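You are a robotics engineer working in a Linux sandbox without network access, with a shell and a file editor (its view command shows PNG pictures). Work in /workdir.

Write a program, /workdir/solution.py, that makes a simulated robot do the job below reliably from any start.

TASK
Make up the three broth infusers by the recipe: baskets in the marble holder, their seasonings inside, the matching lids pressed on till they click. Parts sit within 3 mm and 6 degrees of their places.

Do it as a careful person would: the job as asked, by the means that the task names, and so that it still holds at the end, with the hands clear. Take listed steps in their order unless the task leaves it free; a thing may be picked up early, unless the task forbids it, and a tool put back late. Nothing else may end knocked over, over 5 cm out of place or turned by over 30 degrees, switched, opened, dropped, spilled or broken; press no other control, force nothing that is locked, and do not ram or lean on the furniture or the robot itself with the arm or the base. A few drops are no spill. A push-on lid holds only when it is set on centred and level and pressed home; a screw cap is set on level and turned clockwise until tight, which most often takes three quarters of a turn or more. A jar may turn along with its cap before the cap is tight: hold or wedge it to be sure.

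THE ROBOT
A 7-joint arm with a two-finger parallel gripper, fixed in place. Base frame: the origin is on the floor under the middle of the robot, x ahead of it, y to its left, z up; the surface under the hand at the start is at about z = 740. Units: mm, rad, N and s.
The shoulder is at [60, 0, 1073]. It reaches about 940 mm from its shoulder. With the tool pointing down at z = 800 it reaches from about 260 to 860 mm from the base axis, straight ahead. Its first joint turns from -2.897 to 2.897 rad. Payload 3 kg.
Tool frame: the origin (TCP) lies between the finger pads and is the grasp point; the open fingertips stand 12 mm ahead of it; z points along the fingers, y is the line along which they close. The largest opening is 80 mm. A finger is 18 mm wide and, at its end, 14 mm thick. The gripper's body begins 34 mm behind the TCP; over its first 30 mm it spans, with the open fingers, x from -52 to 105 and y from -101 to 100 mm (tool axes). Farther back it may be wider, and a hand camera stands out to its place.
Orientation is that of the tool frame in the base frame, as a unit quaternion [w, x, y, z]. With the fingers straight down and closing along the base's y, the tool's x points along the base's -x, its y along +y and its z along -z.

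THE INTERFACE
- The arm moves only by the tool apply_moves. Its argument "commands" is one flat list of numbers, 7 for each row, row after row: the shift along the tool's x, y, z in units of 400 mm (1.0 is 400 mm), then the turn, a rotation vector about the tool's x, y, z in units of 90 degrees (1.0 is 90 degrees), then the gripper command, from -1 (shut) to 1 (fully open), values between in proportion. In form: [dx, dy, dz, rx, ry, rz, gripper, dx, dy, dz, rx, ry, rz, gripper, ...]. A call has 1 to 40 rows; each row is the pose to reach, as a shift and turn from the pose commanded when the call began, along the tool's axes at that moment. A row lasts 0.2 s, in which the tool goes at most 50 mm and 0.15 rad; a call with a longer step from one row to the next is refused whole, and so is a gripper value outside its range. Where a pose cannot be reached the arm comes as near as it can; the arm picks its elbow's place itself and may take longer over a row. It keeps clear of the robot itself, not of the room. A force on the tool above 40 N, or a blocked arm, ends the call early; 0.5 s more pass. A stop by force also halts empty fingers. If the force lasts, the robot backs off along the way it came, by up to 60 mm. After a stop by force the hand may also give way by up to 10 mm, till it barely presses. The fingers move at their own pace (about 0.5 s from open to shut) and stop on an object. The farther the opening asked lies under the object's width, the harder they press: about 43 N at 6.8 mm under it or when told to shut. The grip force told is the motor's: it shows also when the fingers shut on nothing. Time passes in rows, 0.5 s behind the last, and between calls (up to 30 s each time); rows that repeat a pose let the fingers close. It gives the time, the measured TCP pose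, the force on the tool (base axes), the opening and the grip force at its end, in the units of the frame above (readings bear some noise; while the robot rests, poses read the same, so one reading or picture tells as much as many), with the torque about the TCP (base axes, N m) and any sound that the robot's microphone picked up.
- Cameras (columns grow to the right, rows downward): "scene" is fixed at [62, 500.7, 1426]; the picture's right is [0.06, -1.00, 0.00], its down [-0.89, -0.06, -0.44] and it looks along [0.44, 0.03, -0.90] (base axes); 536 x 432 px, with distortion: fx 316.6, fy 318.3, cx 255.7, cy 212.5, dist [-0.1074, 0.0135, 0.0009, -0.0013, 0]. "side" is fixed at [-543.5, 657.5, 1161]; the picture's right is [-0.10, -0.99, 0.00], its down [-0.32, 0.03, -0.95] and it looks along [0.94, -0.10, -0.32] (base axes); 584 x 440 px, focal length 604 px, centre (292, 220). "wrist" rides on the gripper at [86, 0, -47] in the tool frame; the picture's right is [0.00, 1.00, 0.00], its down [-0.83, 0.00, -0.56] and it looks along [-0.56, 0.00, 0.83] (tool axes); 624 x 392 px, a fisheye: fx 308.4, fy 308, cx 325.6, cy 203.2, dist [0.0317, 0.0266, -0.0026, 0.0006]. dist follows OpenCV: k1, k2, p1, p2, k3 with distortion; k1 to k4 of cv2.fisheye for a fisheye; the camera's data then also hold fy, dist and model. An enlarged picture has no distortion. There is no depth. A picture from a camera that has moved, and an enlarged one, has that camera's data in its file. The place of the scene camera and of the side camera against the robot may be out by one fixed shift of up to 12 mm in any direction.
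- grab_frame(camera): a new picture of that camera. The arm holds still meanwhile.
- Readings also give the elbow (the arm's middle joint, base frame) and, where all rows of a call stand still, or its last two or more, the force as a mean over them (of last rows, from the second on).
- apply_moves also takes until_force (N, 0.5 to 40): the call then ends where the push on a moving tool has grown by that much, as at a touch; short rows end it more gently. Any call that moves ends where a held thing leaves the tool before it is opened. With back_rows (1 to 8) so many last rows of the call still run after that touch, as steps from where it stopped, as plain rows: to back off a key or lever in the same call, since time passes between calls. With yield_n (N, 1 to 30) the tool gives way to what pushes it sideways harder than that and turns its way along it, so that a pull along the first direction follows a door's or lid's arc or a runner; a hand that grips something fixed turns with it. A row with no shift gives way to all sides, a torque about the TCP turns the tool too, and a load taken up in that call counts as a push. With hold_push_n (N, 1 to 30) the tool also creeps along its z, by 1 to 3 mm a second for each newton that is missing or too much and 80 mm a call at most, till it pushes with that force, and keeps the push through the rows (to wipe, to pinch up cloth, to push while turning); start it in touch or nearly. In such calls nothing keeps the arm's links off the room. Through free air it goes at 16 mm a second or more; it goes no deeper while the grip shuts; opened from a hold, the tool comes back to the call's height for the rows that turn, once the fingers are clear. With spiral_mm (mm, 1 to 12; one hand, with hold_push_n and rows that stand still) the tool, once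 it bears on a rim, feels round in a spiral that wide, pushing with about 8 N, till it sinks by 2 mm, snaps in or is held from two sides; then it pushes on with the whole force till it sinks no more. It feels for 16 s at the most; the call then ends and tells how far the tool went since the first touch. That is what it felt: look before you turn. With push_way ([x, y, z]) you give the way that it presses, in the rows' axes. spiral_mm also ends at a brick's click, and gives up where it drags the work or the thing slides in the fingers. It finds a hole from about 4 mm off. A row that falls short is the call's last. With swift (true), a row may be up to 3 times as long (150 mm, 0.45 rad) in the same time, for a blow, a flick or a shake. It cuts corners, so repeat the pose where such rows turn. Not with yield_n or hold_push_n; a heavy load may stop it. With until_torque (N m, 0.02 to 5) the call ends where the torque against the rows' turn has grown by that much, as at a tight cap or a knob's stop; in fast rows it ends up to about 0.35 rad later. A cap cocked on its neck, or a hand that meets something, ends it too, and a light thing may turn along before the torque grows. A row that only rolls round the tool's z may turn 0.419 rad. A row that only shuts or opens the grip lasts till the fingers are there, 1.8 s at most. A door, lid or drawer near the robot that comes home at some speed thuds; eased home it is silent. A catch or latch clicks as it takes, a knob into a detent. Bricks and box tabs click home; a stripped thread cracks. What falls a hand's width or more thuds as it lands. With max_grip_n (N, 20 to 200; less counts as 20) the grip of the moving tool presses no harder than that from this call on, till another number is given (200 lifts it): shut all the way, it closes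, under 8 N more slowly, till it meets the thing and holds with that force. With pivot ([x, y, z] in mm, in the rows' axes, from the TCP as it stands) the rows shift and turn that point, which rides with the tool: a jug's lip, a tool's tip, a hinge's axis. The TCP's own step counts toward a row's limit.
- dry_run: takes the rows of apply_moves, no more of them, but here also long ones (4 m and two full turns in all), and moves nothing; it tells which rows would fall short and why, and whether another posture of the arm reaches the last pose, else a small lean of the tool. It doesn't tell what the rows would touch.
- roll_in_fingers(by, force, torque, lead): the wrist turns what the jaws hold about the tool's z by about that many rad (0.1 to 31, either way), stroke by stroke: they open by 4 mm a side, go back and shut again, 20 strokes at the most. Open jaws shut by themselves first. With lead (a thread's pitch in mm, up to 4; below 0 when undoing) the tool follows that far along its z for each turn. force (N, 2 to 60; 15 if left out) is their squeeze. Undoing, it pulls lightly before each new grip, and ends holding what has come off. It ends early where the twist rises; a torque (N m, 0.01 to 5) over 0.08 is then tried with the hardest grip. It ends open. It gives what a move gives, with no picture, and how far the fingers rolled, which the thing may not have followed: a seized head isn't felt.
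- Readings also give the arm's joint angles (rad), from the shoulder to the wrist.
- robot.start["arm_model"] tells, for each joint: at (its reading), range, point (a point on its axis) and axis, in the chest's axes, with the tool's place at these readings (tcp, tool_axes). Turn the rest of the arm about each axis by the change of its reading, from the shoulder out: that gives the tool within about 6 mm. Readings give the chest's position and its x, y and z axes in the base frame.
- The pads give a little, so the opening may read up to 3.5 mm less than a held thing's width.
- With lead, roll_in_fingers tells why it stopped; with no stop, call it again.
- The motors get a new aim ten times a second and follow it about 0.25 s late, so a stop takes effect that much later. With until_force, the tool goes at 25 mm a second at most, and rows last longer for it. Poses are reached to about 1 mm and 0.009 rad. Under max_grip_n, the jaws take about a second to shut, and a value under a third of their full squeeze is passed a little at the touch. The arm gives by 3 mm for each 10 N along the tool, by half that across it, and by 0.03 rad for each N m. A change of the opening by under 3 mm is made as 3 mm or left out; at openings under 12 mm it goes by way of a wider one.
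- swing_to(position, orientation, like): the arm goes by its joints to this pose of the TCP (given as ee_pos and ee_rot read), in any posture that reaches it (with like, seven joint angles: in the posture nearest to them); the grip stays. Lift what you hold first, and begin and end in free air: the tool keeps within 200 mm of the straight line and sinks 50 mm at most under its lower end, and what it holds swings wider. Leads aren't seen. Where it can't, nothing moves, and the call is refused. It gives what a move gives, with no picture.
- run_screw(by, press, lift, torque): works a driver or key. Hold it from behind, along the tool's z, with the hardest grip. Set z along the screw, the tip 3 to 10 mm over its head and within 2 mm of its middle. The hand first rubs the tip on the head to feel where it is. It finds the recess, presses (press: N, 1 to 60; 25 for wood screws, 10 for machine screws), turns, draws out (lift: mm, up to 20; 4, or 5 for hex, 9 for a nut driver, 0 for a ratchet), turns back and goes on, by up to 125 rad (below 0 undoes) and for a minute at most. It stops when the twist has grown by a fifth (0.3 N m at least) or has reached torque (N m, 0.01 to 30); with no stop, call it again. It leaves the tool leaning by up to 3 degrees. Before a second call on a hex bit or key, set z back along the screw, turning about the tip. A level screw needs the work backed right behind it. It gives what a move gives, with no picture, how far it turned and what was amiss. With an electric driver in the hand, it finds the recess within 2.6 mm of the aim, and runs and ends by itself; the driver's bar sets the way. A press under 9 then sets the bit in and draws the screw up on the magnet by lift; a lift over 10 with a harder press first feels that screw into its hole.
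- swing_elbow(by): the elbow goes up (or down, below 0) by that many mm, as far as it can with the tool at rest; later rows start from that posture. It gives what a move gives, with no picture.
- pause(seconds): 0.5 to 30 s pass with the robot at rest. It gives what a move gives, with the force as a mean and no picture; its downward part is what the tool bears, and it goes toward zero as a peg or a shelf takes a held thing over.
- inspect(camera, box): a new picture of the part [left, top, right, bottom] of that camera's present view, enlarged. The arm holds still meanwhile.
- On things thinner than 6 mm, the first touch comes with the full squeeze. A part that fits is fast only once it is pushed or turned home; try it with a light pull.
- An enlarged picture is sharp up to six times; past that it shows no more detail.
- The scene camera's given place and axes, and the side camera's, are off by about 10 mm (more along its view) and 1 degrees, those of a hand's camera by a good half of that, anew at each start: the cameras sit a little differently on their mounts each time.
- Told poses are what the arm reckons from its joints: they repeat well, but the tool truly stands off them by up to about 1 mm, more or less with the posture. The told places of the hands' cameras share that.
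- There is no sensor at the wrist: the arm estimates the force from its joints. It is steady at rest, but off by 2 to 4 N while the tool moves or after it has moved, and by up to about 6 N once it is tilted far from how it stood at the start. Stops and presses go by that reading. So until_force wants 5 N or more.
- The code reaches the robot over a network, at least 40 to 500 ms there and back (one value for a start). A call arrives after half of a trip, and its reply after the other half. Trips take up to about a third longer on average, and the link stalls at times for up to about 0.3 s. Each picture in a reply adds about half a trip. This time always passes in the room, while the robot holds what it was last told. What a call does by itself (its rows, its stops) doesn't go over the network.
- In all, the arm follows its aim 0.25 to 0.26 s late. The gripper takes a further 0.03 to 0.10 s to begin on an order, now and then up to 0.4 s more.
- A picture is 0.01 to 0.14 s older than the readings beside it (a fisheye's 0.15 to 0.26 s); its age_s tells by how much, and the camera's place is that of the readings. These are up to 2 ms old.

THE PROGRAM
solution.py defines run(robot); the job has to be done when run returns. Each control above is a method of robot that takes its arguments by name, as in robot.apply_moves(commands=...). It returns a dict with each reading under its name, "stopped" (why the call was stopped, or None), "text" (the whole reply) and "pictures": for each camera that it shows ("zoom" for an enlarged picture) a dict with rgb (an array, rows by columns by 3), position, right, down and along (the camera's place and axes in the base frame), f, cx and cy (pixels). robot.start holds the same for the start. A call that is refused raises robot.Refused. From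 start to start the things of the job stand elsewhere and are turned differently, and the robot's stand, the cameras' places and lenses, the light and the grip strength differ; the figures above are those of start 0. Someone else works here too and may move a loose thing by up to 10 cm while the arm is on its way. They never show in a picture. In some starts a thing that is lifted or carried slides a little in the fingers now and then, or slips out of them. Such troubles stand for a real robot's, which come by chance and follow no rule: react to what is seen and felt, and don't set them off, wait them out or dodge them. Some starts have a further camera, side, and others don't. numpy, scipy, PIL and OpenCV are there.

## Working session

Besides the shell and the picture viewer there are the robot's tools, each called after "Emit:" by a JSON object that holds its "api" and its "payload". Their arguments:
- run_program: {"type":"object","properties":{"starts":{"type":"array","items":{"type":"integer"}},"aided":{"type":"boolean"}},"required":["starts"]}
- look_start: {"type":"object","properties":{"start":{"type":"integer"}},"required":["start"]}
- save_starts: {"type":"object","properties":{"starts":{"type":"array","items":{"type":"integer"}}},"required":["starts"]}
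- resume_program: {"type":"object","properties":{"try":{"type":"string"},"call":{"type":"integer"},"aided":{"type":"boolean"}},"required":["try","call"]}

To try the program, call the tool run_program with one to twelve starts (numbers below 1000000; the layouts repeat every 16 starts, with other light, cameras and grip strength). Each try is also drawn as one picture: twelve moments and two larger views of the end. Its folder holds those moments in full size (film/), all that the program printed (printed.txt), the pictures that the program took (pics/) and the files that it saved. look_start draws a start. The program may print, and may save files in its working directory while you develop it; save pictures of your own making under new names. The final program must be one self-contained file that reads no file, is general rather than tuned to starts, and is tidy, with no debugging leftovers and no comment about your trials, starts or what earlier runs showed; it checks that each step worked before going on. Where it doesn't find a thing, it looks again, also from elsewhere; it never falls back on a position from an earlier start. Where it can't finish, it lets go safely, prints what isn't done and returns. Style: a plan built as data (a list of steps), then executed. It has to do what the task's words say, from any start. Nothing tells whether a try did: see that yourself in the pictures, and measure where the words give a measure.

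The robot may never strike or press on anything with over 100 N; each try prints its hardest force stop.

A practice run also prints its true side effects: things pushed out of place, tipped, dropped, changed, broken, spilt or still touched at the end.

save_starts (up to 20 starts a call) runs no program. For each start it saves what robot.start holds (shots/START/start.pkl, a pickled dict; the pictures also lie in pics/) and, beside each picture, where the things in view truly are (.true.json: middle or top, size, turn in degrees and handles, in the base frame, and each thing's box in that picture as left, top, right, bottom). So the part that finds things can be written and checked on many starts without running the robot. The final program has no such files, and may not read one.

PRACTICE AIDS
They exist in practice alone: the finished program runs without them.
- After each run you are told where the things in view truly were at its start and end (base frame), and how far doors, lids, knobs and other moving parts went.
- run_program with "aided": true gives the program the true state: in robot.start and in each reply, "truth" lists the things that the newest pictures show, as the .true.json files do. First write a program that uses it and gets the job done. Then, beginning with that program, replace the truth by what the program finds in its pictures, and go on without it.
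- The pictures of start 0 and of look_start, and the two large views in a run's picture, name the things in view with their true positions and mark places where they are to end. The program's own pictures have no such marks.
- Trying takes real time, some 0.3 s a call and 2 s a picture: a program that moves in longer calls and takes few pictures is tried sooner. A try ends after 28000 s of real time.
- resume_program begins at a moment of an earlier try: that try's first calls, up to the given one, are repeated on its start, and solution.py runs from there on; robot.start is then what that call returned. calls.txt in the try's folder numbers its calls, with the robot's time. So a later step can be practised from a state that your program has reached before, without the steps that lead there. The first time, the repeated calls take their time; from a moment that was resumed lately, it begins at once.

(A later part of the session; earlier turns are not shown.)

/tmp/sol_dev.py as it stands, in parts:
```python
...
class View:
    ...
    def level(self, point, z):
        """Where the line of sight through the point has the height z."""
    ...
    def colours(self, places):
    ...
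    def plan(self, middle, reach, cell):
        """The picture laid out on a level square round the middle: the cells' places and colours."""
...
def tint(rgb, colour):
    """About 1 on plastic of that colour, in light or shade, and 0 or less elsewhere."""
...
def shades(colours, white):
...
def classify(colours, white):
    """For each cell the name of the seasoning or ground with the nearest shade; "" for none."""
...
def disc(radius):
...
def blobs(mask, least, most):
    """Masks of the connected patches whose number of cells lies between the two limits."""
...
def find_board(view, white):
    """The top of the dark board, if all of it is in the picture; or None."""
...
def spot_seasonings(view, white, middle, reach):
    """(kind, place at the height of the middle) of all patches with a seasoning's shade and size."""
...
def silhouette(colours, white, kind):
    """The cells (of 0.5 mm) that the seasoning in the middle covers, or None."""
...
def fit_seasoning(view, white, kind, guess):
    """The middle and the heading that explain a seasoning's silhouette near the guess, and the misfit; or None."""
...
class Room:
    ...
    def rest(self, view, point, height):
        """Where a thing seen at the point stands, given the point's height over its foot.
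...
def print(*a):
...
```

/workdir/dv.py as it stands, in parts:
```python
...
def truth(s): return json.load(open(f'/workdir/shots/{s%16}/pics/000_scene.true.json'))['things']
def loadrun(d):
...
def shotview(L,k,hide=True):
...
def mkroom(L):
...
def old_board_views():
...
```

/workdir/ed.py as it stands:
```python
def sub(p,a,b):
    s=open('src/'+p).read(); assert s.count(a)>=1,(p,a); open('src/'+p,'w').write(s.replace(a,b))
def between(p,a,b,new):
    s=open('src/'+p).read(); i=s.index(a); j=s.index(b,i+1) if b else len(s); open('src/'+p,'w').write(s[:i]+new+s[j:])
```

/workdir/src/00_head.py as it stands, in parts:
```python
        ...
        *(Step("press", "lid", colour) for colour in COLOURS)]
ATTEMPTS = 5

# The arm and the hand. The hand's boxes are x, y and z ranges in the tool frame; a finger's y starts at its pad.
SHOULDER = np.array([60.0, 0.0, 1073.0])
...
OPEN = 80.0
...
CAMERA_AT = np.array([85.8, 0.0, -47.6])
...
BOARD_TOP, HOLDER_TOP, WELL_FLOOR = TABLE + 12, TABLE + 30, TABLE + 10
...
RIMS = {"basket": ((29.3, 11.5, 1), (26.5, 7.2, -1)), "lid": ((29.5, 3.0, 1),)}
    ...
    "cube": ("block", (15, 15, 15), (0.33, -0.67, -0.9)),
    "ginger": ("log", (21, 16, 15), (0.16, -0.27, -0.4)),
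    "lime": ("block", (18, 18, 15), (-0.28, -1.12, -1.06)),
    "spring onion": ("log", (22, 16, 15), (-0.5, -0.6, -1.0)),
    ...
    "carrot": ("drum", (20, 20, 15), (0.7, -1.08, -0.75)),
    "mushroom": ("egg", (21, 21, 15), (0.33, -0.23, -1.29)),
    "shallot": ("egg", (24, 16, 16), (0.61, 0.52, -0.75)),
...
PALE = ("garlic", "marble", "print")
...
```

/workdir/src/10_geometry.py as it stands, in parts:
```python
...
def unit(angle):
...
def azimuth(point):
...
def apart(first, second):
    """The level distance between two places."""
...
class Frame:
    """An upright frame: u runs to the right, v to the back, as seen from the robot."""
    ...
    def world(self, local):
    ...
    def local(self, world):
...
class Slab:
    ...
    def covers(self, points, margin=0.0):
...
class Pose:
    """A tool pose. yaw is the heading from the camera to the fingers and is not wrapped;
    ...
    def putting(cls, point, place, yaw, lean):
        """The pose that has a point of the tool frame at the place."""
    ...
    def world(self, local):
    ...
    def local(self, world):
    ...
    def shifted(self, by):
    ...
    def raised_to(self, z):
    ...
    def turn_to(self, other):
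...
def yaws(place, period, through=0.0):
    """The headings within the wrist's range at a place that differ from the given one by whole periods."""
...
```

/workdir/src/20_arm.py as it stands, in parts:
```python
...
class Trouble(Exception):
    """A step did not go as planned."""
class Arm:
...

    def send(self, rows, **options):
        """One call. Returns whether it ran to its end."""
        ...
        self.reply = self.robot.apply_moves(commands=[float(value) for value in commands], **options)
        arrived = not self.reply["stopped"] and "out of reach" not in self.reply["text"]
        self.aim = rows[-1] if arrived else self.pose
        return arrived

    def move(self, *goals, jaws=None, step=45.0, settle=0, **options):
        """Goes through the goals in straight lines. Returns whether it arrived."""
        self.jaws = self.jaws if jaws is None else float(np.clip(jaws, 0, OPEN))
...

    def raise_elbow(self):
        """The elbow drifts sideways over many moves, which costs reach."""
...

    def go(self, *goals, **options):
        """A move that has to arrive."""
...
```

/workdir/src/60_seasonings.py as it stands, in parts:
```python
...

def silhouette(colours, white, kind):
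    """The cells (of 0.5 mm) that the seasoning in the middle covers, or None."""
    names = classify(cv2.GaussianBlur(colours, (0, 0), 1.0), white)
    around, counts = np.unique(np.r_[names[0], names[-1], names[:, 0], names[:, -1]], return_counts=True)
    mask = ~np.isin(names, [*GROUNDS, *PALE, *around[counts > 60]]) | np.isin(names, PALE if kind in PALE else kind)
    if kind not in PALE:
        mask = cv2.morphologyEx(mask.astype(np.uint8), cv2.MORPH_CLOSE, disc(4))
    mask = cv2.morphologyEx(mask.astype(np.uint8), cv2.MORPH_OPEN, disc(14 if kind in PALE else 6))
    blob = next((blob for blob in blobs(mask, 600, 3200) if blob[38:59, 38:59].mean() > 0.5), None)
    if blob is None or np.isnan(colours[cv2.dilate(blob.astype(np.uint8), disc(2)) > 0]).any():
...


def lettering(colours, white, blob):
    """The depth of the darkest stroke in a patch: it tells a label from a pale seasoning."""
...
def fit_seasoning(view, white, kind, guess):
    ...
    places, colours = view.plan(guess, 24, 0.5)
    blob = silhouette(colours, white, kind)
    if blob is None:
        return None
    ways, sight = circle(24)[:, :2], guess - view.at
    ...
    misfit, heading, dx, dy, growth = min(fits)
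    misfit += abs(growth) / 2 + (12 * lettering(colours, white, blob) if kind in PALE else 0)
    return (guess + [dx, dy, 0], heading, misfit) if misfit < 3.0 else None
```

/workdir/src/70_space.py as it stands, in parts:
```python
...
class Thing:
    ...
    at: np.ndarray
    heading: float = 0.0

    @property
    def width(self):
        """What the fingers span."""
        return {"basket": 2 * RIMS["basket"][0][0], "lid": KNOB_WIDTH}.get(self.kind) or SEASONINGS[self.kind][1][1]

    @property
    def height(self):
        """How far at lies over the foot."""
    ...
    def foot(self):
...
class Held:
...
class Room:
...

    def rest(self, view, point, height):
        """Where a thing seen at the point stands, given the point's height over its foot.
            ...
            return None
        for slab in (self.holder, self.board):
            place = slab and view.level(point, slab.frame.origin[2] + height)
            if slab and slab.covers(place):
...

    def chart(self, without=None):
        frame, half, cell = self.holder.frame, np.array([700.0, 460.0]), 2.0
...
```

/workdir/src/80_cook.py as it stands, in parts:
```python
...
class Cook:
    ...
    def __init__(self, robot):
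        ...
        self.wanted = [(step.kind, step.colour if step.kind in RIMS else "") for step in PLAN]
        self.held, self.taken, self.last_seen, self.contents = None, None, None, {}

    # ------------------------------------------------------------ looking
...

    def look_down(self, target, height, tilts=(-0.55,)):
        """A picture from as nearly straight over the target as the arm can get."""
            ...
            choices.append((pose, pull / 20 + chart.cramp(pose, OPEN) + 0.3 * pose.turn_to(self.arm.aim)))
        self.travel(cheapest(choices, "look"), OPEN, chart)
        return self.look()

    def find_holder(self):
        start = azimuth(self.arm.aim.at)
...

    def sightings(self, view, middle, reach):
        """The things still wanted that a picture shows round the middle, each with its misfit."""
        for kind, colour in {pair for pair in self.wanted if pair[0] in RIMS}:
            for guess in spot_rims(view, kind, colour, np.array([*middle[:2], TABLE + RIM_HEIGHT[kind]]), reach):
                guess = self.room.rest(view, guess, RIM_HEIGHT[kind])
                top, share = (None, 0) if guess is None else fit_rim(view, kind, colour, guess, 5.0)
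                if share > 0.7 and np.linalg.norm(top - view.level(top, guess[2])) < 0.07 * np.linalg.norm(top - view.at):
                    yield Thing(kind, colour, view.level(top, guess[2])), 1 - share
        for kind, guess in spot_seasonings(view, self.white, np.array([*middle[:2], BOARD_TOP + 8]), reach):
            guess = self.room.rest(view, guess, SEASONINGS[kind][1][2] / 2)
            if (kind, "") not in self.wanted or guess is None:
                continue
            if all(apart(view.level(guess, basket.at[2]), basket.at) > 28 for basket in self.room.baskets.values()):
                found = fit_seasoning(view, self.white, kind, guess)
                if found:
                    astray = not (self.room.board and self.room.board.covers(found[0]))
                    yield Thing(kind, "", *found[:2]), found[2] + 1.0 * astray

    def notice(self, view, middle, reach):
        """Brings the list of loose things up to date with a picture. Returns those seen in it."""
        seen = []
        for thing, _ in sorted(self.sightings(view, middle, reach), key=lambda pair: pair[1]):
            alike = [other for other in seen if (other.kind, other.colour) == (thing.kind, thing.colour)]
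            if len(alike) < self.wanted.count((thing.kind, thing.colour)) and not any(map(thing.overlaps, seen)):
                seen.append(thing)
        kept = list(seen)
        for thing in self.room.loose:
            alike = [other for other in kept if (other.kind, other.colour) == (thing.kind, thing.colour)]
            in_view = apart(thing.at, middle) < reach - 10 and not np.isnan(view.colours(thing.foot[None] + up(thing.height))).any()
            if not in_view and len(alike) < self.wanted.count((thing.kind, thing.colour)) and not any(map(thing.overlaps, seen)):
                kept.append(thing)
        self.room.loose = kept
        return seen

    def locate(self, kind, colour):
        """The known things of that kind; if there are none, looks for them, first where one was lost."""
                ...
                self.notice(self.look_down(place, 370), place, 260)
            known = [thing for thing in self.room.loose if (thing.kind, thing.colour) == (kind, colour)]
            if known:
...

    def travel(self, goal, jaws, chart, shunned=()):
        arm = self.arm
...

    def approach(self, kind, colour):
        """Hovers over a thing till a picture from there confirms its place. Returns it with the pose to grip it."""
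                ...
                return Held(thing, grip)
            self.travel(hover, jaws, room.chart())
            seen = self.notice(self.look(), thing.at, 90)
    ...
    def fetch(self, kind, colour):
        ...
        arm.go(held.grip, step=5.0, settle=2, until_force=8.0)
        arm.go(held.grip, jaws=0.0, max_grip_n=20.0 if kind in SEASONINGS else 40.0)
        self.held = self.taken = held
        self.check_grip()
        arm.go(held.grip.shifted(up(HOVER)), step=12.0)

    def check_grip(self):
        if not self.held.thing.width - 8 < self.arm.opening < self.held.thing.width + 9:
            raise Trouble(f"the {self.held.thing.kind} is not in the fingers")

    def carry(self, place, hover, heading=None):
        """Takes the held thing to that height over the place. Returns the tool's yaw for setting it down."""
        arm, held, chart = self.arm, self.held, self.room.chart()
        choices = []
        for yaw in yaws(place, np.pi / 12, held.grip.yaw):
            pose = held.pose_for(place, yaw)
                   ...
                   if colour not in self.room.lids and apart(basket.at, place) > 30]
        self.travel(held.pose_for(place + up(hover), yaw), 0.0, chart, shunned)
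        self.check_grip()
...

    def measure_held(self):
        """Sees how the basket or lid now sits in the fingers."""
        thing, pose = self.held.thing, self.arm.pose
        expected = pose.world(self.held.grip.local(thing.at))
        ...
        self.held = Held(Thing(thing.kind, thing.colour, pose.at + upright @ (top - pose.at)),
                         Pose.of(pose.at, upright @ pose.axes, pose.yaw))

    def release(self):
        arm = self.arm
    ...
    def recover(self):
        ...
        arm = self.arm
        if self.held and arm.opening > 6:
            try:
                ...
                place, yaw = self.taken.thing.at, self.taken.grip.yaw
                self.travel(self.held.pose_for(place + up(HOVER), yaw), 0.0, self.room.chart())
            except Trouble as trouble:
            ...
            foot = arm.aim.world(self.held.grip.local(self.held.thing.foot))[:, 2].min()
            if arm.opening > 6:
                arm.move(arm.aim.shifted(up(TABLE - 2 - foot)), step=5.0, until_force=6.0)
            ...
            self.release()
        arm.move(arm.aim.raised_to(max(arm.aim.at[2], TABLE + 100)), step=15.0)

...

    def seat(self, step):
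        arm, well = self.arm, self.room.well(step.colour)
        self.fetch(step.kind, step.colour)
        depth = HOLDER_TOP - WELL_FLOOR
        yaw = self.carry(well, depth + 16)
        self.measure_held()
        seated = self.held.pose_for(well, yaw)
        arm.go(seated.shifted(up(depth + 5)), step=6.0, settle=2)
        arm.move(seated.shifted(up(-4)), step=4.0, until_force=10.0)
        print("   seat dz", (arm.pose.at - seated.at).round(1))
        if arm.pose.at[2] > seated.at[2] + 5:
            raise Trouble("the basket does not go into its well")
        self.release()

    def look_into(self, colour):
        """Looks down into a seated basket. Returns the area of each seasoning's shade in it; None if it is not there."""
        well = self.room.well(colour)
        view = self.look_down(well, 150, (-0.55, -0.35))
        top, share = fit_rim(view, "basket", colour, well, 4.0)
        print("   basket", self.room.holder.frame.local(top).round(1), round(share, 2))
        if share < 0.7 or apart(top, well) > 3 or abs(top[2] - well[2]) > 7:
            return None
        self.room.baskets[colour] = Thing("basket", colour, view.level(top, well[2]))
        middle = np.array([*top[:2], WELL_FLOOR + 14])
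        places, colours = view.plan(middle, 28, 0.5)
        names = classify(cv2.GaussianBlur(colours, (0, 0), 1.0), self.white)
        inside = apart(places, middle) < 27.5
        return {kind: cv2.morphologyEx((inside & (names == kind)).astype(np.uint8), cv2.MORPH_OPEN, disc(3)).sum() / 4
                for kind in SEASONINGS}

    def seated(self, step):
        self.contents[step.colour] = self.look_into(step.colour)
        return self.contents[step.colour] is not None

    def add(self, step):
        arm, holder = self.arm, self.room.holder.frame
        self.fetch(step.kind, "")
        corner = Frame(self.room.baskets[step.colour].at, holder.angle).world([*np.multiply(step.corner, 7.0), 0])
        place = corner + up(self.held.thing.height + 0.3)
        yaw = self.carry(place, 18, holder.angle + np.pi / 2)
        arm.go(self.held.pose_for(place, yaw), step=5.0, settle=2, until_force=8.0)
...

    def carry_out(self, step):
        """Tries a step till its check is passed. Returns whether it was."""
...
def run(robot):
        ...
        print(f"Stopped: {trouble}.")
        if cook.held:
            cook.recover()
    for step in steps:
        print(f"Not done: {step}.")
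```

View /workdir/start0/pics/000_scene.png

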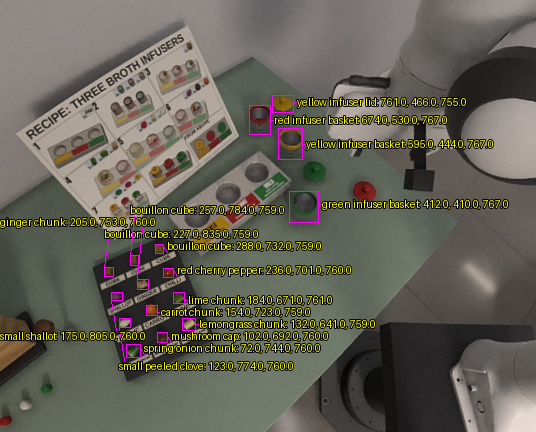

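```bash
cd /workdir && cat > t29.py <<'E'
from dv import *
import sys,collections
NAMES={'bouillon cube':'cube','ginger chunk':'ginger','lime chunk':'lime','spring onion chunk':'spring onion','small peeled clove':'garlic','lemongrass chunk':'lemongrass','red cherry pepper':'chilli','carrot chunk':'carrot','mushroom cap':'mushroom','small shallot':'shallot'}
def tr(s): return [(NAMES[t['name']],np.array(t['centre'])) for t in truth(s) if t['name'] in NAMES]
L=loadrun('012_start0'); room=mkroom(L); white=L['shots'][17]['white']
S=[(s,tag,v,w,None,np.r_[H.world([-290,-70,0])[:2],760],260) for s,tag,v,w,H in old_board_views()]
for k,e in enumerate(L['shots']):
    if k in (10,20,22,23,24,26,28,29,30,31,32,34,36,38,40,42,43,44,45,46,47,49,51,53):
        v,pose,e=shotview(L,k); far=v.at[2]>1000
        S.append((0,k,v,white,room,np.r_[(v.at if far else pose.at)[:2],760],260 if far else 90))
pos=collections.defaultdict(list); neg=[]
for s,tag,v,w,rm,mid,reach in S:
    T=tr(s)
    for a,g in spot_seasonings(v,w,mid,reach):
        if rm:
            g=rm.rest(v,g,7.5)
            if g is None: continue
        f=fit_seasoning(v,w,a,g)
        if not f: continue
        pl,c=v.plan(g,24,.5); b=silhouette(c,w,a); names=classify(cv2.GaussianBlur(c,(0,0),1.0),w)
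        pur=np.isin(names[b],PALE if a in PALE else a).mean()
        d=min([apart(p,f[0]) for n,p in T if n==a] or [99])
        if d<8: pos[a].append((f[2],pur,d))
        else: neg.append((s,tag,a,round(f[2],2),round(pur,2),f[0][:2].round()))
for a,p in pos.items():
    p=np.array(p); print(a,len(p),'misfit',np.percentile(p[:,0],[50,90,100]),'purity',np.percentile(p[:,1],[0,10,50]),'d',np.percentile(p[:,2],[50,100]))
for n in neg: print(n)
E
python t29.py
```

```text
cube 48 misfit [0.74 0.85 0.95] purity [0.41 0.65 0.68] d [1.45 3.32]
ginger 19 misfit [1.   1.17 1.69] purity [0.39 0.64 0.82] d [0.98 2.27]
lime 16 misfit [1.47 2.36 2.53] purity [0.56 0.6  0.68] d [2.28 4.31]
spring onion 18 misfit [1.26 1.58 1.7 ] purity [0.65 0.68 0.77] d [2.13 3.29]
garlic 20 misfit [1.02 1.23 1.35] purity [0.99 1.   1.  ] d [1.25 2.75]
lemongrass 19 misfit [0.71 1.21 2.24] purity [0.56 0.61 0.79] d [1.42 2.1 ]
chilli 21 misfit [1.19 1.52 2.83] purity [0.61 0.69 0.74] d [1.23 4.32]
carrot 28 misfit [1.14 1.66 2.81] purity [0.5  0.56 0.61] d [1.27 5.55]
mushroom 27 misfit [0.77 1.36 2.06] purity [0.66 0.78 0.87] d [1.01 3.08]
shallot 28 misfit [1.   1.2  2.62] purity [0.92 0.94 0.97] d [1.19 4.74]
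(2, 'bd', 'spring onion', np.float64(0.92), np.float64(0.99), array([916., 117.]))
(2, 'bd', 'spring onion', np.float64(1.89), np.float64(1.0), array([635., 651.]))
(2, 'bd', 'chilli', np.float64(0.36), np.float64(0.74), array([922., 311.]))
(3, 'bd', 'ginger', np.float64(1.93), np.float64(0.85), array([  65., 1029.]))
(3, 'bd', 'spring onion', np.float64(1.9), np.float64(0.99), array([ -8., 909.]))
(3, 'bd', 'chilli', np.float64(1.69), np.float64(0.75), array([392., 574.]))
(3, 'bd', 'chilli', np.float64(0.94), np.float64(0.73), array([462., 882.]))
(3, 'bd', 'chilli', np.float64(0.26), np.float64(0.77), array([411., 891.]))
(3, 'bd', 'chilli', np.float64(2.1), np.float64(0.7), array([-76., 978.]))
(3, 'bn', 'cube', np.float64(2.26), np.float64(0.38), array([411., 960.]))
(3, 'bn', 'spring onion', np.float64(1.49), np.float64(1.0), array([ -9., 899.]))
(3, 'bn', 'chilli', np.float64(1.03), np.float64(0.68), array([424., 924.]))
(3, 'bn', 'carrot', np.float64(2.36), np.float64(0.33), array([411., 961.]))
(4, 'bd', 'spring onion', np.float64(2.17), np.float64(0.99), array([460., 511.]))
(4, 'bd', 'spring onion', np.float64(1.98), np.float64(1.0), array([-14., 905.]))
(4, 'bd', 'garlic', np.float64(1.64), np.float64(1.0), array([-51., 941.]))
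(4, 'bd', 'chilli', np.float64(0.35), np.float64(0.73), array([454., 874.]))
(4, 'bd', 'chilli', np.float64(1.89), np.float64(0.7), array([-83., 973.]))
(4, 'bn', 'spring onion', np.float64(1.56), np.float64(0.97), array([-15., 895.]))
(4, 'bn', 'carrot', np.float64(2.18), np.float64(0.28), array([451., 937.]))
(6, 'bd', 'spring onion', np.float64(2.92), np.float64(1.0), array([452., 508.]))
(6, 'bd', 'spring onion', np.float64(2.0), np.float64(1.0), array([-11., 910.]))
(6, 'bd', 'chilli', np.float64(2.72), np.float64(0.74), array([458., 760.]))
(6, 'bd', 'chilli', np.float64(1.08), np.float64(0.68), array([395., 866.]))
(6, 'bd', 'chilli', np.float64(0.57), np.float64(0.7), array([347., 868.]))
(6, 'bd', 'chilli', np.float64(2.05), np.float64(0.67), array([-79., 978.]))
(6, 'bd', 'carrot', np.float64(2.3), np.float64(0.53), array([436., 793.]))
(6, 'bn', 'spring onion', np.float64(1.61), np.float64(0.98), array([-12., 901.]))
(6, 'bn', 'chilli', np.float64(0.98), np.float64(0.66), array([358., 900.]))
(6, 'bn', 'chilli', np.float64(0.48), np.float64(0.6), array([416., 924.]))
(6, 'bn', 'carrot', np.float64(2.41), np.float64(0.29), array([340., 934.]))
(9, 'bd', 'spring onion', np.float64(1.08), np.float64(1.0), array([463., 739.]))
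(9, 'bd', 'spring onion', np.float64(2.93), np.float64(0.87), array([355., 860.]))
(9, 'bd', 'spring onion', np.float64(1.87), np.float64(1.0), array([-10., 910.]))
(9, 'bd', 'chilli', np.float64(2.79), np.float64(0.79), array([443., 773.]))
(9, 'bd', 'chilli', np.float64(1.06), np.float64(0.75), array([385., 883.]))
(9, 'bd', 'chilli', np.float64(0.48), np.float64(0.76), array([338., 888.]))
(9, 'bd', 'chilli', np.float64(1.96), np.float64(0.71), array([-78., 979.]))
(9, 'bd', 'carrot', np.float64(2.36), np.float64(0.56), array([423., 808.]))
(9, 'bd', 'carrot', np.float64(2.91), np.float64(0.42), array([320., 917.]))
(9, 'bn', 'spring onion', np.float64(1.82), np.float64(1.0), array([472., 769.]))
(9, 'bn', 'spring onion', np.float64(1.41), np.float64(1.0), array([-10., 899.]))
(9, 'bn', 'chilli', np.float64(0.78), np.float64(0.72), array([347., 921.]))
(9, 'bn', 'chilli', np.float64(0.44), np.float64(0.69), array([403., 944.]))
(9, 'bn', 'carrot', np.float64(2.42), np.float64(0.34), array([330., 956.]))
(10, 'bd', 'cube', np.float64(2.39), np.float64(0.54), array([336., 629.]))
(10, 'bd', 'spring onion', np.float64(1.88), np.float64(0.99), array([-11., 911.]))
(10, 'bd', 'chilli', np.float64(1.43), np.float64(0.69), array([409., 840.]))
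(10, 'bd', 'chilli', np.float64(0.95), np.float64(0.71), array([361., 845.]))
(10, 'bd', 'chilli', np.float64(2.1), np.float64(0.68), array([-81., 979.]))
(10, 'bd', 'carrot', np.float64(1.87), np.float64(0.53), array([459., 779.]))
(10, 'bn', 'spring onion', np.float64(1.68), np.float64(0.98), array([-10., 899.]))
(10, 'bn', 'chilli', np.float64(0.86), np.float64(0.69), array([372., 877.]))
(10, 'bn', 'chilli', np.float64(0.5), np.float64(0.64), array([429., 900.]))
(10, 'bn', 'chilli', np.float64(2.77), np.float64(0.64), array([-78., 967.]))
(10, 'bn', 'carrot', np.float64(2.51), np.float64(0.35), array([350., 906.]))
(10, 'bn', 'shallot', np.float64(2.4), np.float64(0.42), array([447., 936.]))
(0, 10, 'cube', np.float64(2.57), np.float64(0.59), array([336., 629.]))
(0, 20, 'ginger', np.float64(1.74), np.float64(0.48), array([286., 732.]))
(0, 22, 'mushroom', np.float64(1.16), np.float64(0.55), array([205., 755.]))
(0, 24, 'mushroom', np.float64(1.7), np.float64(0.46), array([205., 754.]))
(0, 28, 'lemongrass', np.float64(0.39), np.float64(0.32), array([ 69., 745.]))
(0, 29, 'spring onion', np.float64(2.32), np.float64(1.0), array([-22., 912.]))
(0, 29, 'garlic', np.float64(0.81), np.float64(1.0), array([-58., 948.]))
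(0, 29, 'chilli', np.float64(1.36), np.float64(0.63), array([-93., 983.]))
(0, 30, 'lemongrass', np.float64(0.39), np.float64(0.28), array([ 70., 745.]))
(0, 31, 'spring onion', np.float64(2.22), np.float64(1.0), array([-22., 912.]))
(0, 31, 'garlic', np.float64(0.85), np.float64(1.0), array([-58., 949.]))
(0, 31, 'chilli', np.float64(1.39), np.float64(0.62), array([-93., 983.]))
(0, 34, 'garlic', np.float64(1.95), np.float64(1.0), array([179., 647.]))
(0, 36, 'cube', np.float64(2.22), np.float64(0.18), array([133., 641.]))
(0, 36, 'cube', np.float64(1.45), np.float64(0.24), array([205., 754.]))
(0, 38, 'garlic', np.float64(2.84), np.float64(1.0), array([250., 748.]))
(0, 44, 'spring onion', np.float64(1.69), np.float64(0.59), array([349., 644.]))
(0, 44, 'mushroom', np.float64(1.3), np.float64(0.95), array([426., 572.]))
(0, 45, 'ginger', np.float64(1.75), np.float64(0.61), array([153., 721.]))
(0, 45, 'chilli', np.float64(1.51), np.float64(0.67), array([-92., 983.]))
(0, 45, 'shallot', np.float64(1.8), np.float64(0.94), array([ -33., 1064.]))
(0, 46, 'spring onion', np.float64(1.64), np.float64(1.0), array([-22., 912.]))
```

```bash
cd /workdir && sed -n '23,41p;78,92p;284,303p' runs/012_start0/log.txt | cut -c1-210
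```

```text
  == seat the basket of the green infuser cpu 19
  23 t52 14 {} j76 [410.8 409.7 837.1] err [-0.2 -0.2 -0.1] y2.41 l0.00 o75.9 g0 [ 2. -1.  1.] [ 0.3  0.4  0.6  2.2 -0.4  0.6 -2.1]
  24 look 11
  25 t53 2 {} j76 [412.  410.7 817.3] err [-0.1  0.1  0. ] y2.41 l0.00 o75.9 g0 [ 1. -3. -1.] [ 0.3  0.5  0.5  2.2 -0.5  0.5 -2.1]
  26 t55 7 {'until_force': 8.0} j76 [412.  410.9 792.7] err [-0.1  0.3  0.5] y2.41 l0.00 o75.9 g0 [ 1. -1.  1.] [ 0.3  0.5  0.5  2.2 -0.5  0.5 -2. ]
  27 t56 1 {'max_grip_n': 40.0} j0 [412.  410.9 792.6] err [-0.1  0.3  0.4] y2.41 l0.00 o56.7 g43 [ 1. -2.  1.] [ 0.3  0.5  0.5  2.2 -0.5  0.5 -2. ]
  28 t58 4 {} j0 [411.8 410.4 837.1] err [-0.3 -0.2 -0.1] y2.41 l0.00 o56.7 g43 [ 0.  0. -2.] [ 0.3  0.4  0.6  2.2 -0.4  0.6 -2.1]
  29 elbow t59 [0.2 0.  0. ] [ 239.   97. 1329.] [ 218.  116. 1334.] [ 0.5  0.4  0.4  2.2 -0.3  0.5 -2.2] None
  30 t61 9 {} j0 [499.6 525.7 838. ] err [-0.4 -0.5 -0.2] y2.40 l0.00 o56.7 g43 [-0. -2. -1.] [ 0.6  0.7  0.3  1.6 -0.3  0.8 -2.2]
  31 look 12
   held [-0.3  0.1 -0.9] [ 0.1 -0.6 -0. ] 0.88
  32 t63 4 {} j0 [500.5 526.  828.2] err [ 0.2 -0.1  0.1] y2.40 l0.00 o56.7 g43 [ 2. -1.  1.] [ 0.6  0.8  0.3  1.6 -0.3  0.8 -2.2]
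  33 t65 8 {'until_force': 10.0} j0 [500.1 526.5 802.5] err [-0.2  0.4  3.4] y2.40 l0.00 o56.7 g42 [-0. -4.  9.] [ 0.6  0.8  0.3  1.6 -0.3  0.8 -2.2]
   seat dz [-0.2  0.4 -0.6]
  34 t67 2 {} j71 [500.  526.5 802.4] err [-0.3  0.4  3.3] y2.40 l0.00 o70.5 g0 [ 0. -1.  1.] [ 0.6  0.8  0.3  1.6 -0.3  0.8 -2.2]
  35 t68 3 {} j71 [499.9 526.  844. ] err [-0.4 -0.1 -0.1] y2.40 l0.00 o70.5 g0 [ 2. -1. -1.] [ 0.6  0.7  0.3  1.6 -0.3  0.8 -2.2]
  36 t70 6 {} j80 [436.1 518.5 880.5] err [-0.2  0.6 -0.3] y2.33 l0.35 o79.5 g0 [ 2. -0. -1.] [ 0.8  0.5  0.1  2.  -0.7  0.5 -1.8]
  37 look 13
   basket [91.3 -0.2 35.7] 0.95
  == add the cube of the green infuser cpu 22
  66 t118 7 {} j32 [286.7 730.9 811.1] err [-0.5 -0.6 -0.1] y2.04 l0.00 o32.1 g0 [ 1. -2.  2.] [ 1.   1.1  0.4  1.1 -0.4  1.  -1.9]
  67 look 20
  68 t119 3 {} j32 [285.4 731.9 792.8] err [-0.6 -0.1  0.8] y2.09 l0.10 o32.1 g0 [ 2. -1.  1.] [ 1.1  1.1  0.3  1.2 -0.5  0.9 -1.8]
  69 t121 7 {'until_force': 8.0} j32 [284.8 731.6 767.5] err [-1.2 -0.4  0.5] y2.09 l0.10 o32.1 g0 [2. 0. 1.] [ 1.1  1.1  0.3  1.1 -0.5  0.9 -1.8]
  70 t123 1 {'max_grip_n': 20.0} j0 [284.8 731.7 767.7] err [-1.2 -0.3  0.7] y2.09 l0.10 o13.2 g21 [2. 0. 1.] [ 1.1  1.1  0.3  1.1 -0.5  0.9 -1.8]
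  71 t124 4 {} j0 [285.5 731.1 811.6] err [-0.5 -0.9 -0.4] y2.09 l0.10 o12.9 g18 [ 1.  1. -0.] [ 1.1  1.   0.4  1.2 -0.5  1.  -1.8]
  72 t129 22 {} j0 [507.7 525.3 838.2] err [-1.2 -1.1 -0.1] y2.76 l0.10 o12.6 g18 [ 1.  1. -0.] [ 0.5  0.7  0.4  1.7 -0.5  0.7 -2.5]
  73 t131 6 {'until_force': 8.0} j0 [507.9 525.8 819.9] err [-1.  -0.6 -0.4] y2.76 l0.10 o12.6 g18 [-1. -0.  2.] [ 0.5  0.8  0.4  1.7 -0.5  0.7 -2.5]
  74 t132 2 {} j27 [507.9 525.7 819.9] err [-1.  -0.7 -0.4] y2.76 l0.10 o26.7 g0 [-1. -0.  2.] [ 0.5  0.8  0.4  1.7 -0.5  0.7 -2.5]
  75 t133 3 {} j27 [508.1 525.9 864.5] err [-0.8 -0.5 -0.8] y2.76 l0.10 o26.7 g0 [ 1.  2. -0.] [ 0.5  0.7  0.4  1.7 -0.4  0.8 -2.5]
  76 t135 5 {} j80 [442.2 495.9 881.4] err [-0.7 -0.7  0.6] y2.71 l0.35 o79.5 g0 [ 2.  2. -0.] [ 0.6  0.4  0.3  2.1 -0.7  0.4 -2.1]
  77 look 21
   basket [91.5 -0.2 35.6] 0.95
   inside {}
  == press the lid of the green infuser cpu 41
  236 t429 7 {} j33 [526.7 376.  810.3] err [-1.3 -0.6  1.1] y-0.81 l0.00 o44.7 g0 [ 3. -1. -1.] [ 0.9  0.6 -0.2  2.   0.2  0.6  0.7]
  237 look 55
  238 t431 2 {} j33 [526.8 376.3 789.8] err [-1.3 -0.7  0.6] y-0.81 l0.00 o32.7 g0 [ 1. -0. -0.] [ 0.9  0.6 -0.2  2.   0.2  0.5  0.7]
  239 t433 7 {'until_force': 8.0} j33 [526.5 376.1 764.9] err [-1.6 -0.9  0.7] y-0.81 l0.00 o32.7 g0 [ 1. -2.  1.] [ 0.8  0.7 -0.2  2.   0.2  0.5  0.7]
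  240 t434 1 {'max_grip_n': 40.0} j0 [526.4 376.1 764.9] err [-1.7 -0.9  0.7] y-0.81 l0.00 o16.5 g42 [ 0. -2.  1.] [ 0.8  0.7 -0.2  2.   0.2  0.5  0.7]
  241 t435 4 {} j0 [526.1 375.5 809.4] err [-2.  -1.5  0.2] y-0.81 l0.00 o16.5 g43 [ 1. -0.  1.] [ 0.9  0.6 -0.2  2.   0.2  0.6  0.7]
  242 t438 13 {} j0 [497.8 525.1 847.6] err [-0.9 -1.2  0.4] y-1.01 l0.00 o16.5 g44 [ 0. -1. -0.] [ 1.   0.7 -0.1  1.7  0.1  0.8  0.9]
  243 look 56
   held [ 1.9 -0.5 -0.4] [-0.3 -2.4  0. ] 0.78
  244 t440 5 {} j0 [495.5 525.8 835.7] err [-1.4 -1.   1.2] y-1.01 l0.00 o16.5 g43 [ 3. -0.  1.] [ 1.   0.7 -0.1  1.7  0.1  0.8  0.9]
  245 t442 8 {'until_force': 8.0} j0 [496.6 526.4 824.2] err [-0.3 -0.4  4.7] y-1.01 l0.01 o16.5 g43 [ 3. -1.  2.] [ 1.   0.7 -0.1  1.6  0.1  0.8  0.9] stopped in row 8: the force on the tool changed by as much
   lid dz [-0.3 -0.4  1.7]
  246 t444 7 {'until_force': 25.0} j0 [497.5 527.  822.9] err [ 0.6  0.2 12.4] y-1.01 l0.00 o16.5 g43 [-2. -7. 22.] [ 1.   0.7 -0.1  1.6  0.1  0.8  0.9] heard: snap
   lid dz [0.6 0.2 0.4]
  247 t446 2 {} j28 [497.8 527.7 822. ] err [ 0.9  0.9 11.5] y-1.01 l0.00 o28.8 g0 [1. 1. 0.] [ 1.   0.7 -0.1  1.6  0.1  0.8  0.9]
  248 t447 3 {} j28 [496.1 526.1 855.7] err [-0.8 -0.7  0.2] y-1.01 l0.00 o28.8 g0 [ 2. -2.  0.] [ 1.   0.7 -0.1  1.7  0.1  0.8  0.9]
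  249 t449 6 {} j80 [561.6 517.8 883. ] err [-0.9 -0.1 -0.8] y-0.93 l0.35 o80.1 g0 [ 2. -1.  1.] [ 0.8  0.9 -0.   1.1  0.3  1.3  0.8]
  250 look 57
   lid [ 0.5  0.1 -2. ] 0.97
```

```bash
cd /workdir && cat > e1.py <<'E'
from ed import *
# arm: re-sync
between('20_arm.py','        arrived = not self.reply["stopped"]','    def move(','''        arrived = not self.reply["stopped"] and "out of reach" not in self.reply["text"]
        pressing = arrived and np.linalg.norm(self.pose.at - rows[-1].at) > 2.5
        self.aim = rows[-1] if pressing else self.pose
        return arrived

''')
sub('00_head.py','"ginger": ("log", (21, 16, 15)','"ginger": ("log", (22, 18, 15)')
sub('00_head.py','"lime": ("block", (18, 18, 15)','"lime": ("block", (18, 18, 17)')
sub('00_head.py','"mushroom": ("egg", (21, 21, 15)','"mushroom": ("egg", (21, 21, 16)')
# purity
between('60_seasonings.py','def silhouette(','    around, counts','''def silhouette(names, kind):
    """The cells (of 0.5 mm) that the seasoning in the middle covers, or None."""
''')
between('60_seasonings.py','    blob = next((blob for blob in blobs(mask, 600','def lettering','''    return next((blob for blob in blobs(mask, 600, 3200) if blob[38:59, 38:59].mean() > 0.5), None)


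''')
sub('60_seasonings.py','''    blob = silhouette(colours, white, kind)
    if blob is None:
''','''    names = classify(cv2.GaussianBlur(colours, (0, 0), 1.0), white)
    blob = silhouette(names, kind)
    if blob is None or np.isnan(colours[cv2.dilate(blob.astype(np.uint8), disc(2)) > 0]).any():
''')
between('60_seasonings.py','    misfit += abs(growth)',None,'''    misfit += abs(growth) / 2 + (12 * lettering(colours, white, blob) if kind in PALE else 3 * (names[blob] != kind).mean())
    return (guess + [dx, dy, 0], heading, misfit) if misfit < (3.0 if kind in PALE else 4.0) else None


''')
sub('70_space.py','''    heading: float = 0.0

    @property
    def width''','''    heading: float = 0.0
    misfit: float = 0.0

    @property
    def name(self):
        return self.kind, self.colour

    @property
    def width''')
E
python e1.py && cat > t30.py <<'E'
from dv import *
# decoys in board/holder frames
for s,tag,v,w,H in old_board_views():
    b=find_board(v,w)
    if b and tag=='bd':
        P=np.array([[-11,909,748],[-51,941,748],[-80,977,748.]])
        l=b.frame.local(P)
        print(s,np.round(b.u),np.round(b.v),np.maximum(np.abs(l[:,0])-b.u[1],np.abs(l[:,1])-b.v[1]).round(),H.local(P)[:,:2].round().tolist(),H.local(b.frame.origin).round())
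E
python t30.py
```

```text
2 [-92.  92.] [-128.  128.] [631. 677. 713.] [[-794.0, -744.0], [-825.0, -784.0], [-861.0, -813.0]] [-296.  -73.  -18.]
3 [-128.  128.] [-93.  93.] [170. 219. 266.] [[-541.0, -97.0], [-592.0, -103.0], [-638.0, -99.0]] [-276.  -86.  -18.]
4 [-127.  127.] [-93.  93.] [155. 204. 250.] [[-540.0, -87.0], [-591.0, -92.0], [-637.0, -87.0]] [-283.  -58.  -18.]
6 [-128.  128.] [-92.  92.] [182. 233. 279.] [[-539.0, -96.0], [-590.0, -102.0], [-636.0, -98.0]] [-264.  -82.  -18.]
9 [-127.  127.] [-92.  92.] [171. 222. 268.] [[-540.0, -96.0], [-591.0, -102.0], [-637.0, -98.0]] [-277.  -94.  -18.]
10 [-125.  125.] [-93.  93.] [158. 209. 255.] [[-541.0, -93.0], [-592.0, -99.0], [-638.0, -94.0]] [-289.  -97.  -18.]
```

```bash
cd /workdir && cat > e2.py <<'E'
from ed import *
between('80_cook.py','    def sightings(','    def locate(','''    def sightings(self, view, middle, reach):
        """The things still wanted that a picture shows round the middle."""
        room = self.room
        for kind, colour in {name for name in self.wanted if name[0] in RIMS}:
            for guess in spot_rims(view, kind, colour, np.array([*middle[:2], TABLE + RIM_HEIGHT[kind]]), reach):
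                guess = room.rest(view, guess, RIM_HEIGHT[kind])
                top, share = (None, 0) if guess is None else fit_rim(view, kind, colour, guess, 5.0)
                if share > 0.7 and np.linalg.norm(top - view.level(top, guess[2])) < 0.07 * np.linalg.norm(top - view.at):
                    yield Thing(kind, colour, view.level(top, guess[2]), misfit=1 - share)
        for kind, guess in spot_seasonings(view, self.white, np.array([*middle[:2], BOARD_TOP + 8]), reach):
            guess = room.rest(view, guess, SEASONINGS[kind][1][2] / 2)
            if (kind, "") in self.wanted and guess is not None and room.may_be_food(view, guess):
                found = fit_seasoning(view, self.white, kind, guess)
                if found:
                    yield Thing(kind, "", *found)

    def notice(self, view, middle, reach):
        """Brings the list of loose things up to date with a picture. Returns those seen in it."""
        known, seen, kept = self.room.loose, list(self.sightings(view, middle, reach)), []
        doubts = {thing: thing.misfit - 0.5 * any(other.name == thing.name and thing.overlaps(other) for other in known)
                  for thing in seen}
        for thing in known:
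            if apart(thing.at, middle) > reach - 10 or np.isnan(view.colours(thing.foot[None] + up(thing.height))).any():
                doubts[thing] = thing.misfit + 0.5
        for thing in sorted(doubts, key=doubts.get):
            alike = sum(other.name == thing.name for other in kept)
            if alike < self.wanted.count(thing.name) and not any(map(thing.overlaps, kept)):
                kept.append(thing)
        self.room.loose = kept
        return seen

''')
sub('80_cook.py','if (thing.kind, thing.colour) == (kind, colour)]','if thing.name == (kind, colour)]')
sub('70_space.py','''    def chart(self, without=None):''','''    def may_be_food(self, view, place):
        """Whether what is seen at the place is near the board or the holder, and neither a label nor in a basket."""
        if not self.board or not (self.board.covers(place, 100) or self.holder.covers(place, 250)):
            return False
        aside = self.holder.frame.local(view.level(place, HOLDER_TOP)) - [0, LABEL_V, 0]
        for colour, u in WELL_U.items():
            if (np.abs(aside - [u, 0, 0]) < LABEL_HALF + 1).all() and tint(view.colours(place[None, None]), colour) > 0.2:
                return False
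        return all(apart(view.level(place, basket.at[2]), basket.at) > 28 for basket in self.baskets.values())

    def chart(self, without=None):''')
between('80_cook.py','    def travel(','    def approach(','''    def travel(self, goal, chart, jaws=None, shunned=()):
        arm = self.arm
        load = self.held.grip.local(self.held.thing.foot) if self.held else np.zeros((0, 3))
        way = chart.route(arm.aim, goal, max(jaws or 0.0, arm.opening), load, shunned)
        if not way:
            raise Trouble("no clear way")
        arm.raise_elbow()
        arm.go(*way, jaws=jaws, step=25.0 if self.held else 45.0, settle=3)

''')
sub('80_cook.py','self.travel(cheapest(choices, "look"), OPEN, chart)','self.travel(cheapest(choices, "look"), chart, OPEN)')
sub('80_cook.py','self.travel(hover, jaws, room.chart())','self.travel(hover, room.chart(), jaws)')
sub('80_cook.py','yaw), 0.0, chart, shunned)','yaw), chart, shunned=shunned)')
sub('80_cook.py','yaw), 0.0, self.room.chart())','yaw), self.room.chart())')
between('80_cook.py','        arm.go(held.grip, jaws=0.0','    def carry(','''        self.held = self.taken = held
        if kind in SEASONINGS:
            arm.pinch(held.thing.width)
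        else:
            arm.go(arm.aim, jaws=0.0, max_grip_n=40.0)
        self.check_grip()
        arm.go(held.grip.shifted(up(HOVER)), step=12.0)

    def check_grip(self):
        if not (self.arm.gripping and abs(self.arm.opening - self.held.thing.width) < 9):
            raise Trouble(f"the {self.held.thing.kind} is not in the fingers")

''')
sub('20_arm.py','''    def send(self''','''    @property
    def gripping(self):
        return self.opening > 6 and self.reply["grasp_force"] > 1.0

    def send(self''')
sub('20_arm.py','''    def raise_elbow(self):''','''    def pinch(self, width):
        """Closes on food no farther than it takes to hold it. The fingers make no short steps, so they open between tries."""
        for squeeze in (2.5, 4.0, 5.5, 7.0):
            self.go(self.aim, jaws=width - squeeze, max_grip_n=20.0)
            if self.reply["grasp_force"] > 4.0:
                return
            self.go(self.aim, jaws=width + 3)

    def raise_elbow(self):''')
sub('80_cook.py','if self.held and arm.opening > 6:','if self.held and arm.gripping:')
sub('80_cook.py','            if arm.opening > 6:','            if arm.gripping:')
E
python e2.py; sed -n '/def recover/,$p' src/80_cook.py | head -5
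```

```text
    def recover(self):
        """Puts back what is still held, and lifts the hand clear."""
        arm = self.arm
        if self.held and arm.gripping:
            try:
```

```bash
cd /workdir && cat > e3.py <<'E'
from ed import *
between('80_cook.py','    def look_down(','    def find_holder(','''    def viewpoint(self, target, height, tilts=(-0.55,)):
        """The pose that has the camera as nearly straight over the target as the arm can get."""
        chart, outward, choices = self.room.chart(), unit(azimuth(target)), []
        for pull, tilt, yaw in itertools.product(range(0, 240, 30), tilts, yaws(target, np.pi / 6, self.arm.aim.yaw)):
            pose = Pose.putting(CAMERA_AT, target + [*(-pull * outward), height], yaw, tilt * unit(yaw) + pull / height / 2 * outward)
            choices.append((pose, pull / 20 + chart.cramp(pose, OPEN) + 0.3 * pose.turn_to(self.arm.aim)))
        return cheapest(choices, "look")

    def look_down(self, target, height):
        self.travel(self.viewpoint(target, height), self.room.chart(), OPEN)
        return self.look()

    def look_at_well(self, colour):
        """A close picture of a well, each time from the same pose."""
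        if colour not in self.well_poses:
            self.well_poses[colour] = self.viewpoint(self.room.well(colour), 150, (-0.55, -0.35))
        self.travel(self.well_poses[colour], self.room.chart(), OPEN)
        return self.look()

''')
sub('80_cook.py','''        self.held, self.taken, self.last_seen, self.contents = None, None, None, {}
''','''        self.held = self.taken = self.last_seen = None
        self.well_poses, self.insides, self.clicked = {}, {}, set()
''')
sub('80_cook.py','''    def measure_held(self):
        """Sees how the basket or lid now sits in the fingers."""
        thing, pose''','''    def line_up(self, place, hover):
        """Carries a basket or lid over the place and sees how it then sits in the fingers. Returns the pose to set it down."""
        yaw = self.carry(place, hover)
        thing, pose''')
sub('80_cook.py','''                         Pose.of(pose.at, upright @ pose.axes, pose.yaw))
''','''                         Pose.of(pose.at, upright @ pose.axes, pose.yaw))
        return self.held.pose_for(place, yaw)
''')
between('80_cook.py','    def seat(self','    def carry_out(','''    def seat(self, step):
        arm, depth = self.arm, HOLDER_TOP - WELL_FLOOR
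        self.fetch(step.kind, step.colour)
        for _ in range(3):
            seated = self.line_up(self.room.well(step.colour), depth + 16)
            arm.go(seated.shifted(up(depth + 6)), step=6.0, settle=2)
            arm.move(seated.shifted(up(-4)), step=4.0, until_force=10.0)
            print("   seat dz", (arm.pose.at - seated.at).round(1))
            if arm.pose.at[2] < seated.at[2] + 5:
                return self.release()
            arm.go(seated.shifted(up(depth + 16)), step=6.0)
        raise Trouble("the basket does not go into its well")

    def seated(self, step):
        """Whether the basket is in its well. Notes its place and how it looks inside."""
        well, view = self.room.well(step.colour), self.look_at_well(step.colour)
        top, share = fit_rim(view, "basket", step.colour, well, 4.0)
        print("   basket", self.room.holder.frame.local(top).round(1), round(share, 2))
        if share < 0.7 or apart(top, well) > 3 or abs(top[2] - well[2]) > 7:
            return False
        self.room.baskets[step.colour] = Thing("basket", step.colour, view.level(top, well[2]))
        self.insides[step.colour] = inside(view, self.white, view.level(top, well[2]))
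        return True

    def add(self, step):
        arm, holder = self.arm, self.room.holder.frame
        self.fetch(step.kind, "")
        corner = Frame(self.room.baskets[step.colour].at, holder.angle).world([*np.multiply(step.corner, 7.0), 0])
        place = corner + up(self.held.thing.height + 0.3)
        yaw = self.carry(place, 18, holder.angle + np.pi / 2)
        arm.go(self.held.pose_for(place, yaw), step=5.0, settle=2, until_force=8.0)
        self.release()

    def added(self, step):
        before = self.insides[step.colour]
        if not self.seated(step):
            raise Trouble(f"the {step.colour} basket has left its well")
        print("   changed", changed_area(before, self.insides[step.colour]))
        return changed_area(before, self.insides[step.colour]) > 60

    def press(self, step):
        arm = self.arm
        self.fetch(step.kind, step.colour)
        for _ in range(3):
            closed = self.line_up(self.room.lid_place(step.colour), 25)
            arm.go(closed.shifted(up(12)), step=6.0, settle=2)
            if arm.press_down(closed.shifted(up(-3))):
                self.clicked.add(step.colour)
                return self.release()
            arm.go(closed.shifted(up(25)), step=6.0)
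        raise Trouble("the lid does not click")

    def pressed(self, step):
        if step.colour not in self.clicked:
            return False
        place = self.room.lid_place(step.colour)
        top, share = fit_rim(self.look_at_well(step.colour), "lid", step.colour, place, 4.0)
        print("   lid", (top - place).round(1), round(share, 2))
        if share < 0.7 or apart(top, place) > 3:
            return False
        self.room.lids[step.colour] = Thing("lid", step.colour, place)
        return True

''')
sub('70_space.py','''    def rest(self''','''    def lid_place(self, colour):
        return self.baskets[colour].at + up(RIMS["lid"][0][1])

    def rest(self''')
sub('70_space.py','''        for slab in (self.holder, self.board):
            place = slab and''','''        for basket in self.baskets.values():
            place = view.level(point, basket.at[2] + height)
            if apart(place, basket.at) < 22:
                return place
        for slab in (self.holder, self.board):
            place = slab and''')
sub('20_arm.py','''    def raise_elbow(self):''','''    def press_down(self, goal):
        """Goes down to a touch and pushes harder by steps till it hears a click, then eases off. Returns whether it did."""
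        free = self.reply["wrist_force"][2]
        self.move(goal, step=2.0, until_force=8.0)
        for _ in range(12):
            print("   lid dz", (self.pose.at - goal.at - up(3)).round(1), round(self.reply["wrist_force"][2] - free))
            clicked = any(sound in self.reply["text"].partition("heard")[2] for sound in ("snap", "click"))
            if clicked or self.reply["wrist_force"][2] - free > HARDEST_PUSH:
                break
            self.move(self.aim.shifted(up(-3)), step=1.5)
        self.move(self.aim.raised_to(self.pose.at[2]), step=4.0)
        return clicked

    def raise_elbow(self):''')
sub('00_head.py','ATTEMPTS = 5\n','ATTEMPTS = 5\nHARDEST_PUSH = 32.0\n')
s=open('src/60_seasonings.py').read()
s=s.rstrip('\n')+'''


def inside(view, white, top):
    """The shades, in cells of 1 mm, of what lies in the basket with that top."""
    middle = np.array([*top[:2], WELL_FLOOR + 14])
    places, colours = view.plan(middle, 45, 1.0)
    seen = shades(cv2.GaussianBlur(colours, (0, 0), 1.2), white)
    around = apart(places, middle) > 38
    return np.where(apart(places, middle)[..., None] < 25, seen - np.nanmedian(seen[around], 0), 0)


def changed_area(before, now):
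    changed = (np.abs(now - before) > [0.15, 0.15, 0.2]).any(-1)
    return cv2.morphologyEx(changed.astype(np.uint8), cv2.MORPH_OPEN, disc(2)).sum()


'''
open('src/60_seasonings.py','w').write(s)
between('80_cook.py','        if cook.held:\n            cook.recover()','    for step in steps','''    cook.recover()
''')
sub('80_cook.py','TABLE + 100)), step=15.0)','TABLE + 100)), step=15.0)')
E
python e3.py && ./build.sh && tail -22 src/80_cook.py && grep -n "heard" runs/01[2-5]_start0/log.txt runs/01[2-5]_start0/printed.txt | cut -c1-40,150-260 | head
```

```text
            try:
                do(step)
            except Trouble as trouble:
                print(f"Could not {step}: {trouble}.")
                self.recover()
            if self.taken and check(step):
                self.wanted.pop(0)
                return True
        return False


def run(robot):
    cook, steps = Cook(robot), list(PLAN)
    try:
        cook.survey()
        while steps and cook.carry_out(steps[0]):
            steps.pop(0)
    except (Trouble, robot.Refused) as trouble:
        print(f"Stopped: {trouble}.")
    cook.recover()
    for step in steps:
        print(f"Not done: {step}.")
runs/012_start0/log.txt:297:  246 t444 7  0.7 -0.1  1.6  0.1  0.8  0.9] heard: snap
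runs/012_start0/log.txt:317:  261 t468 90.8 0.  1.4 0.2 1.  1. ] heard: snap stopped in row 9: the force on the tool changed by as much as was asked; t
```

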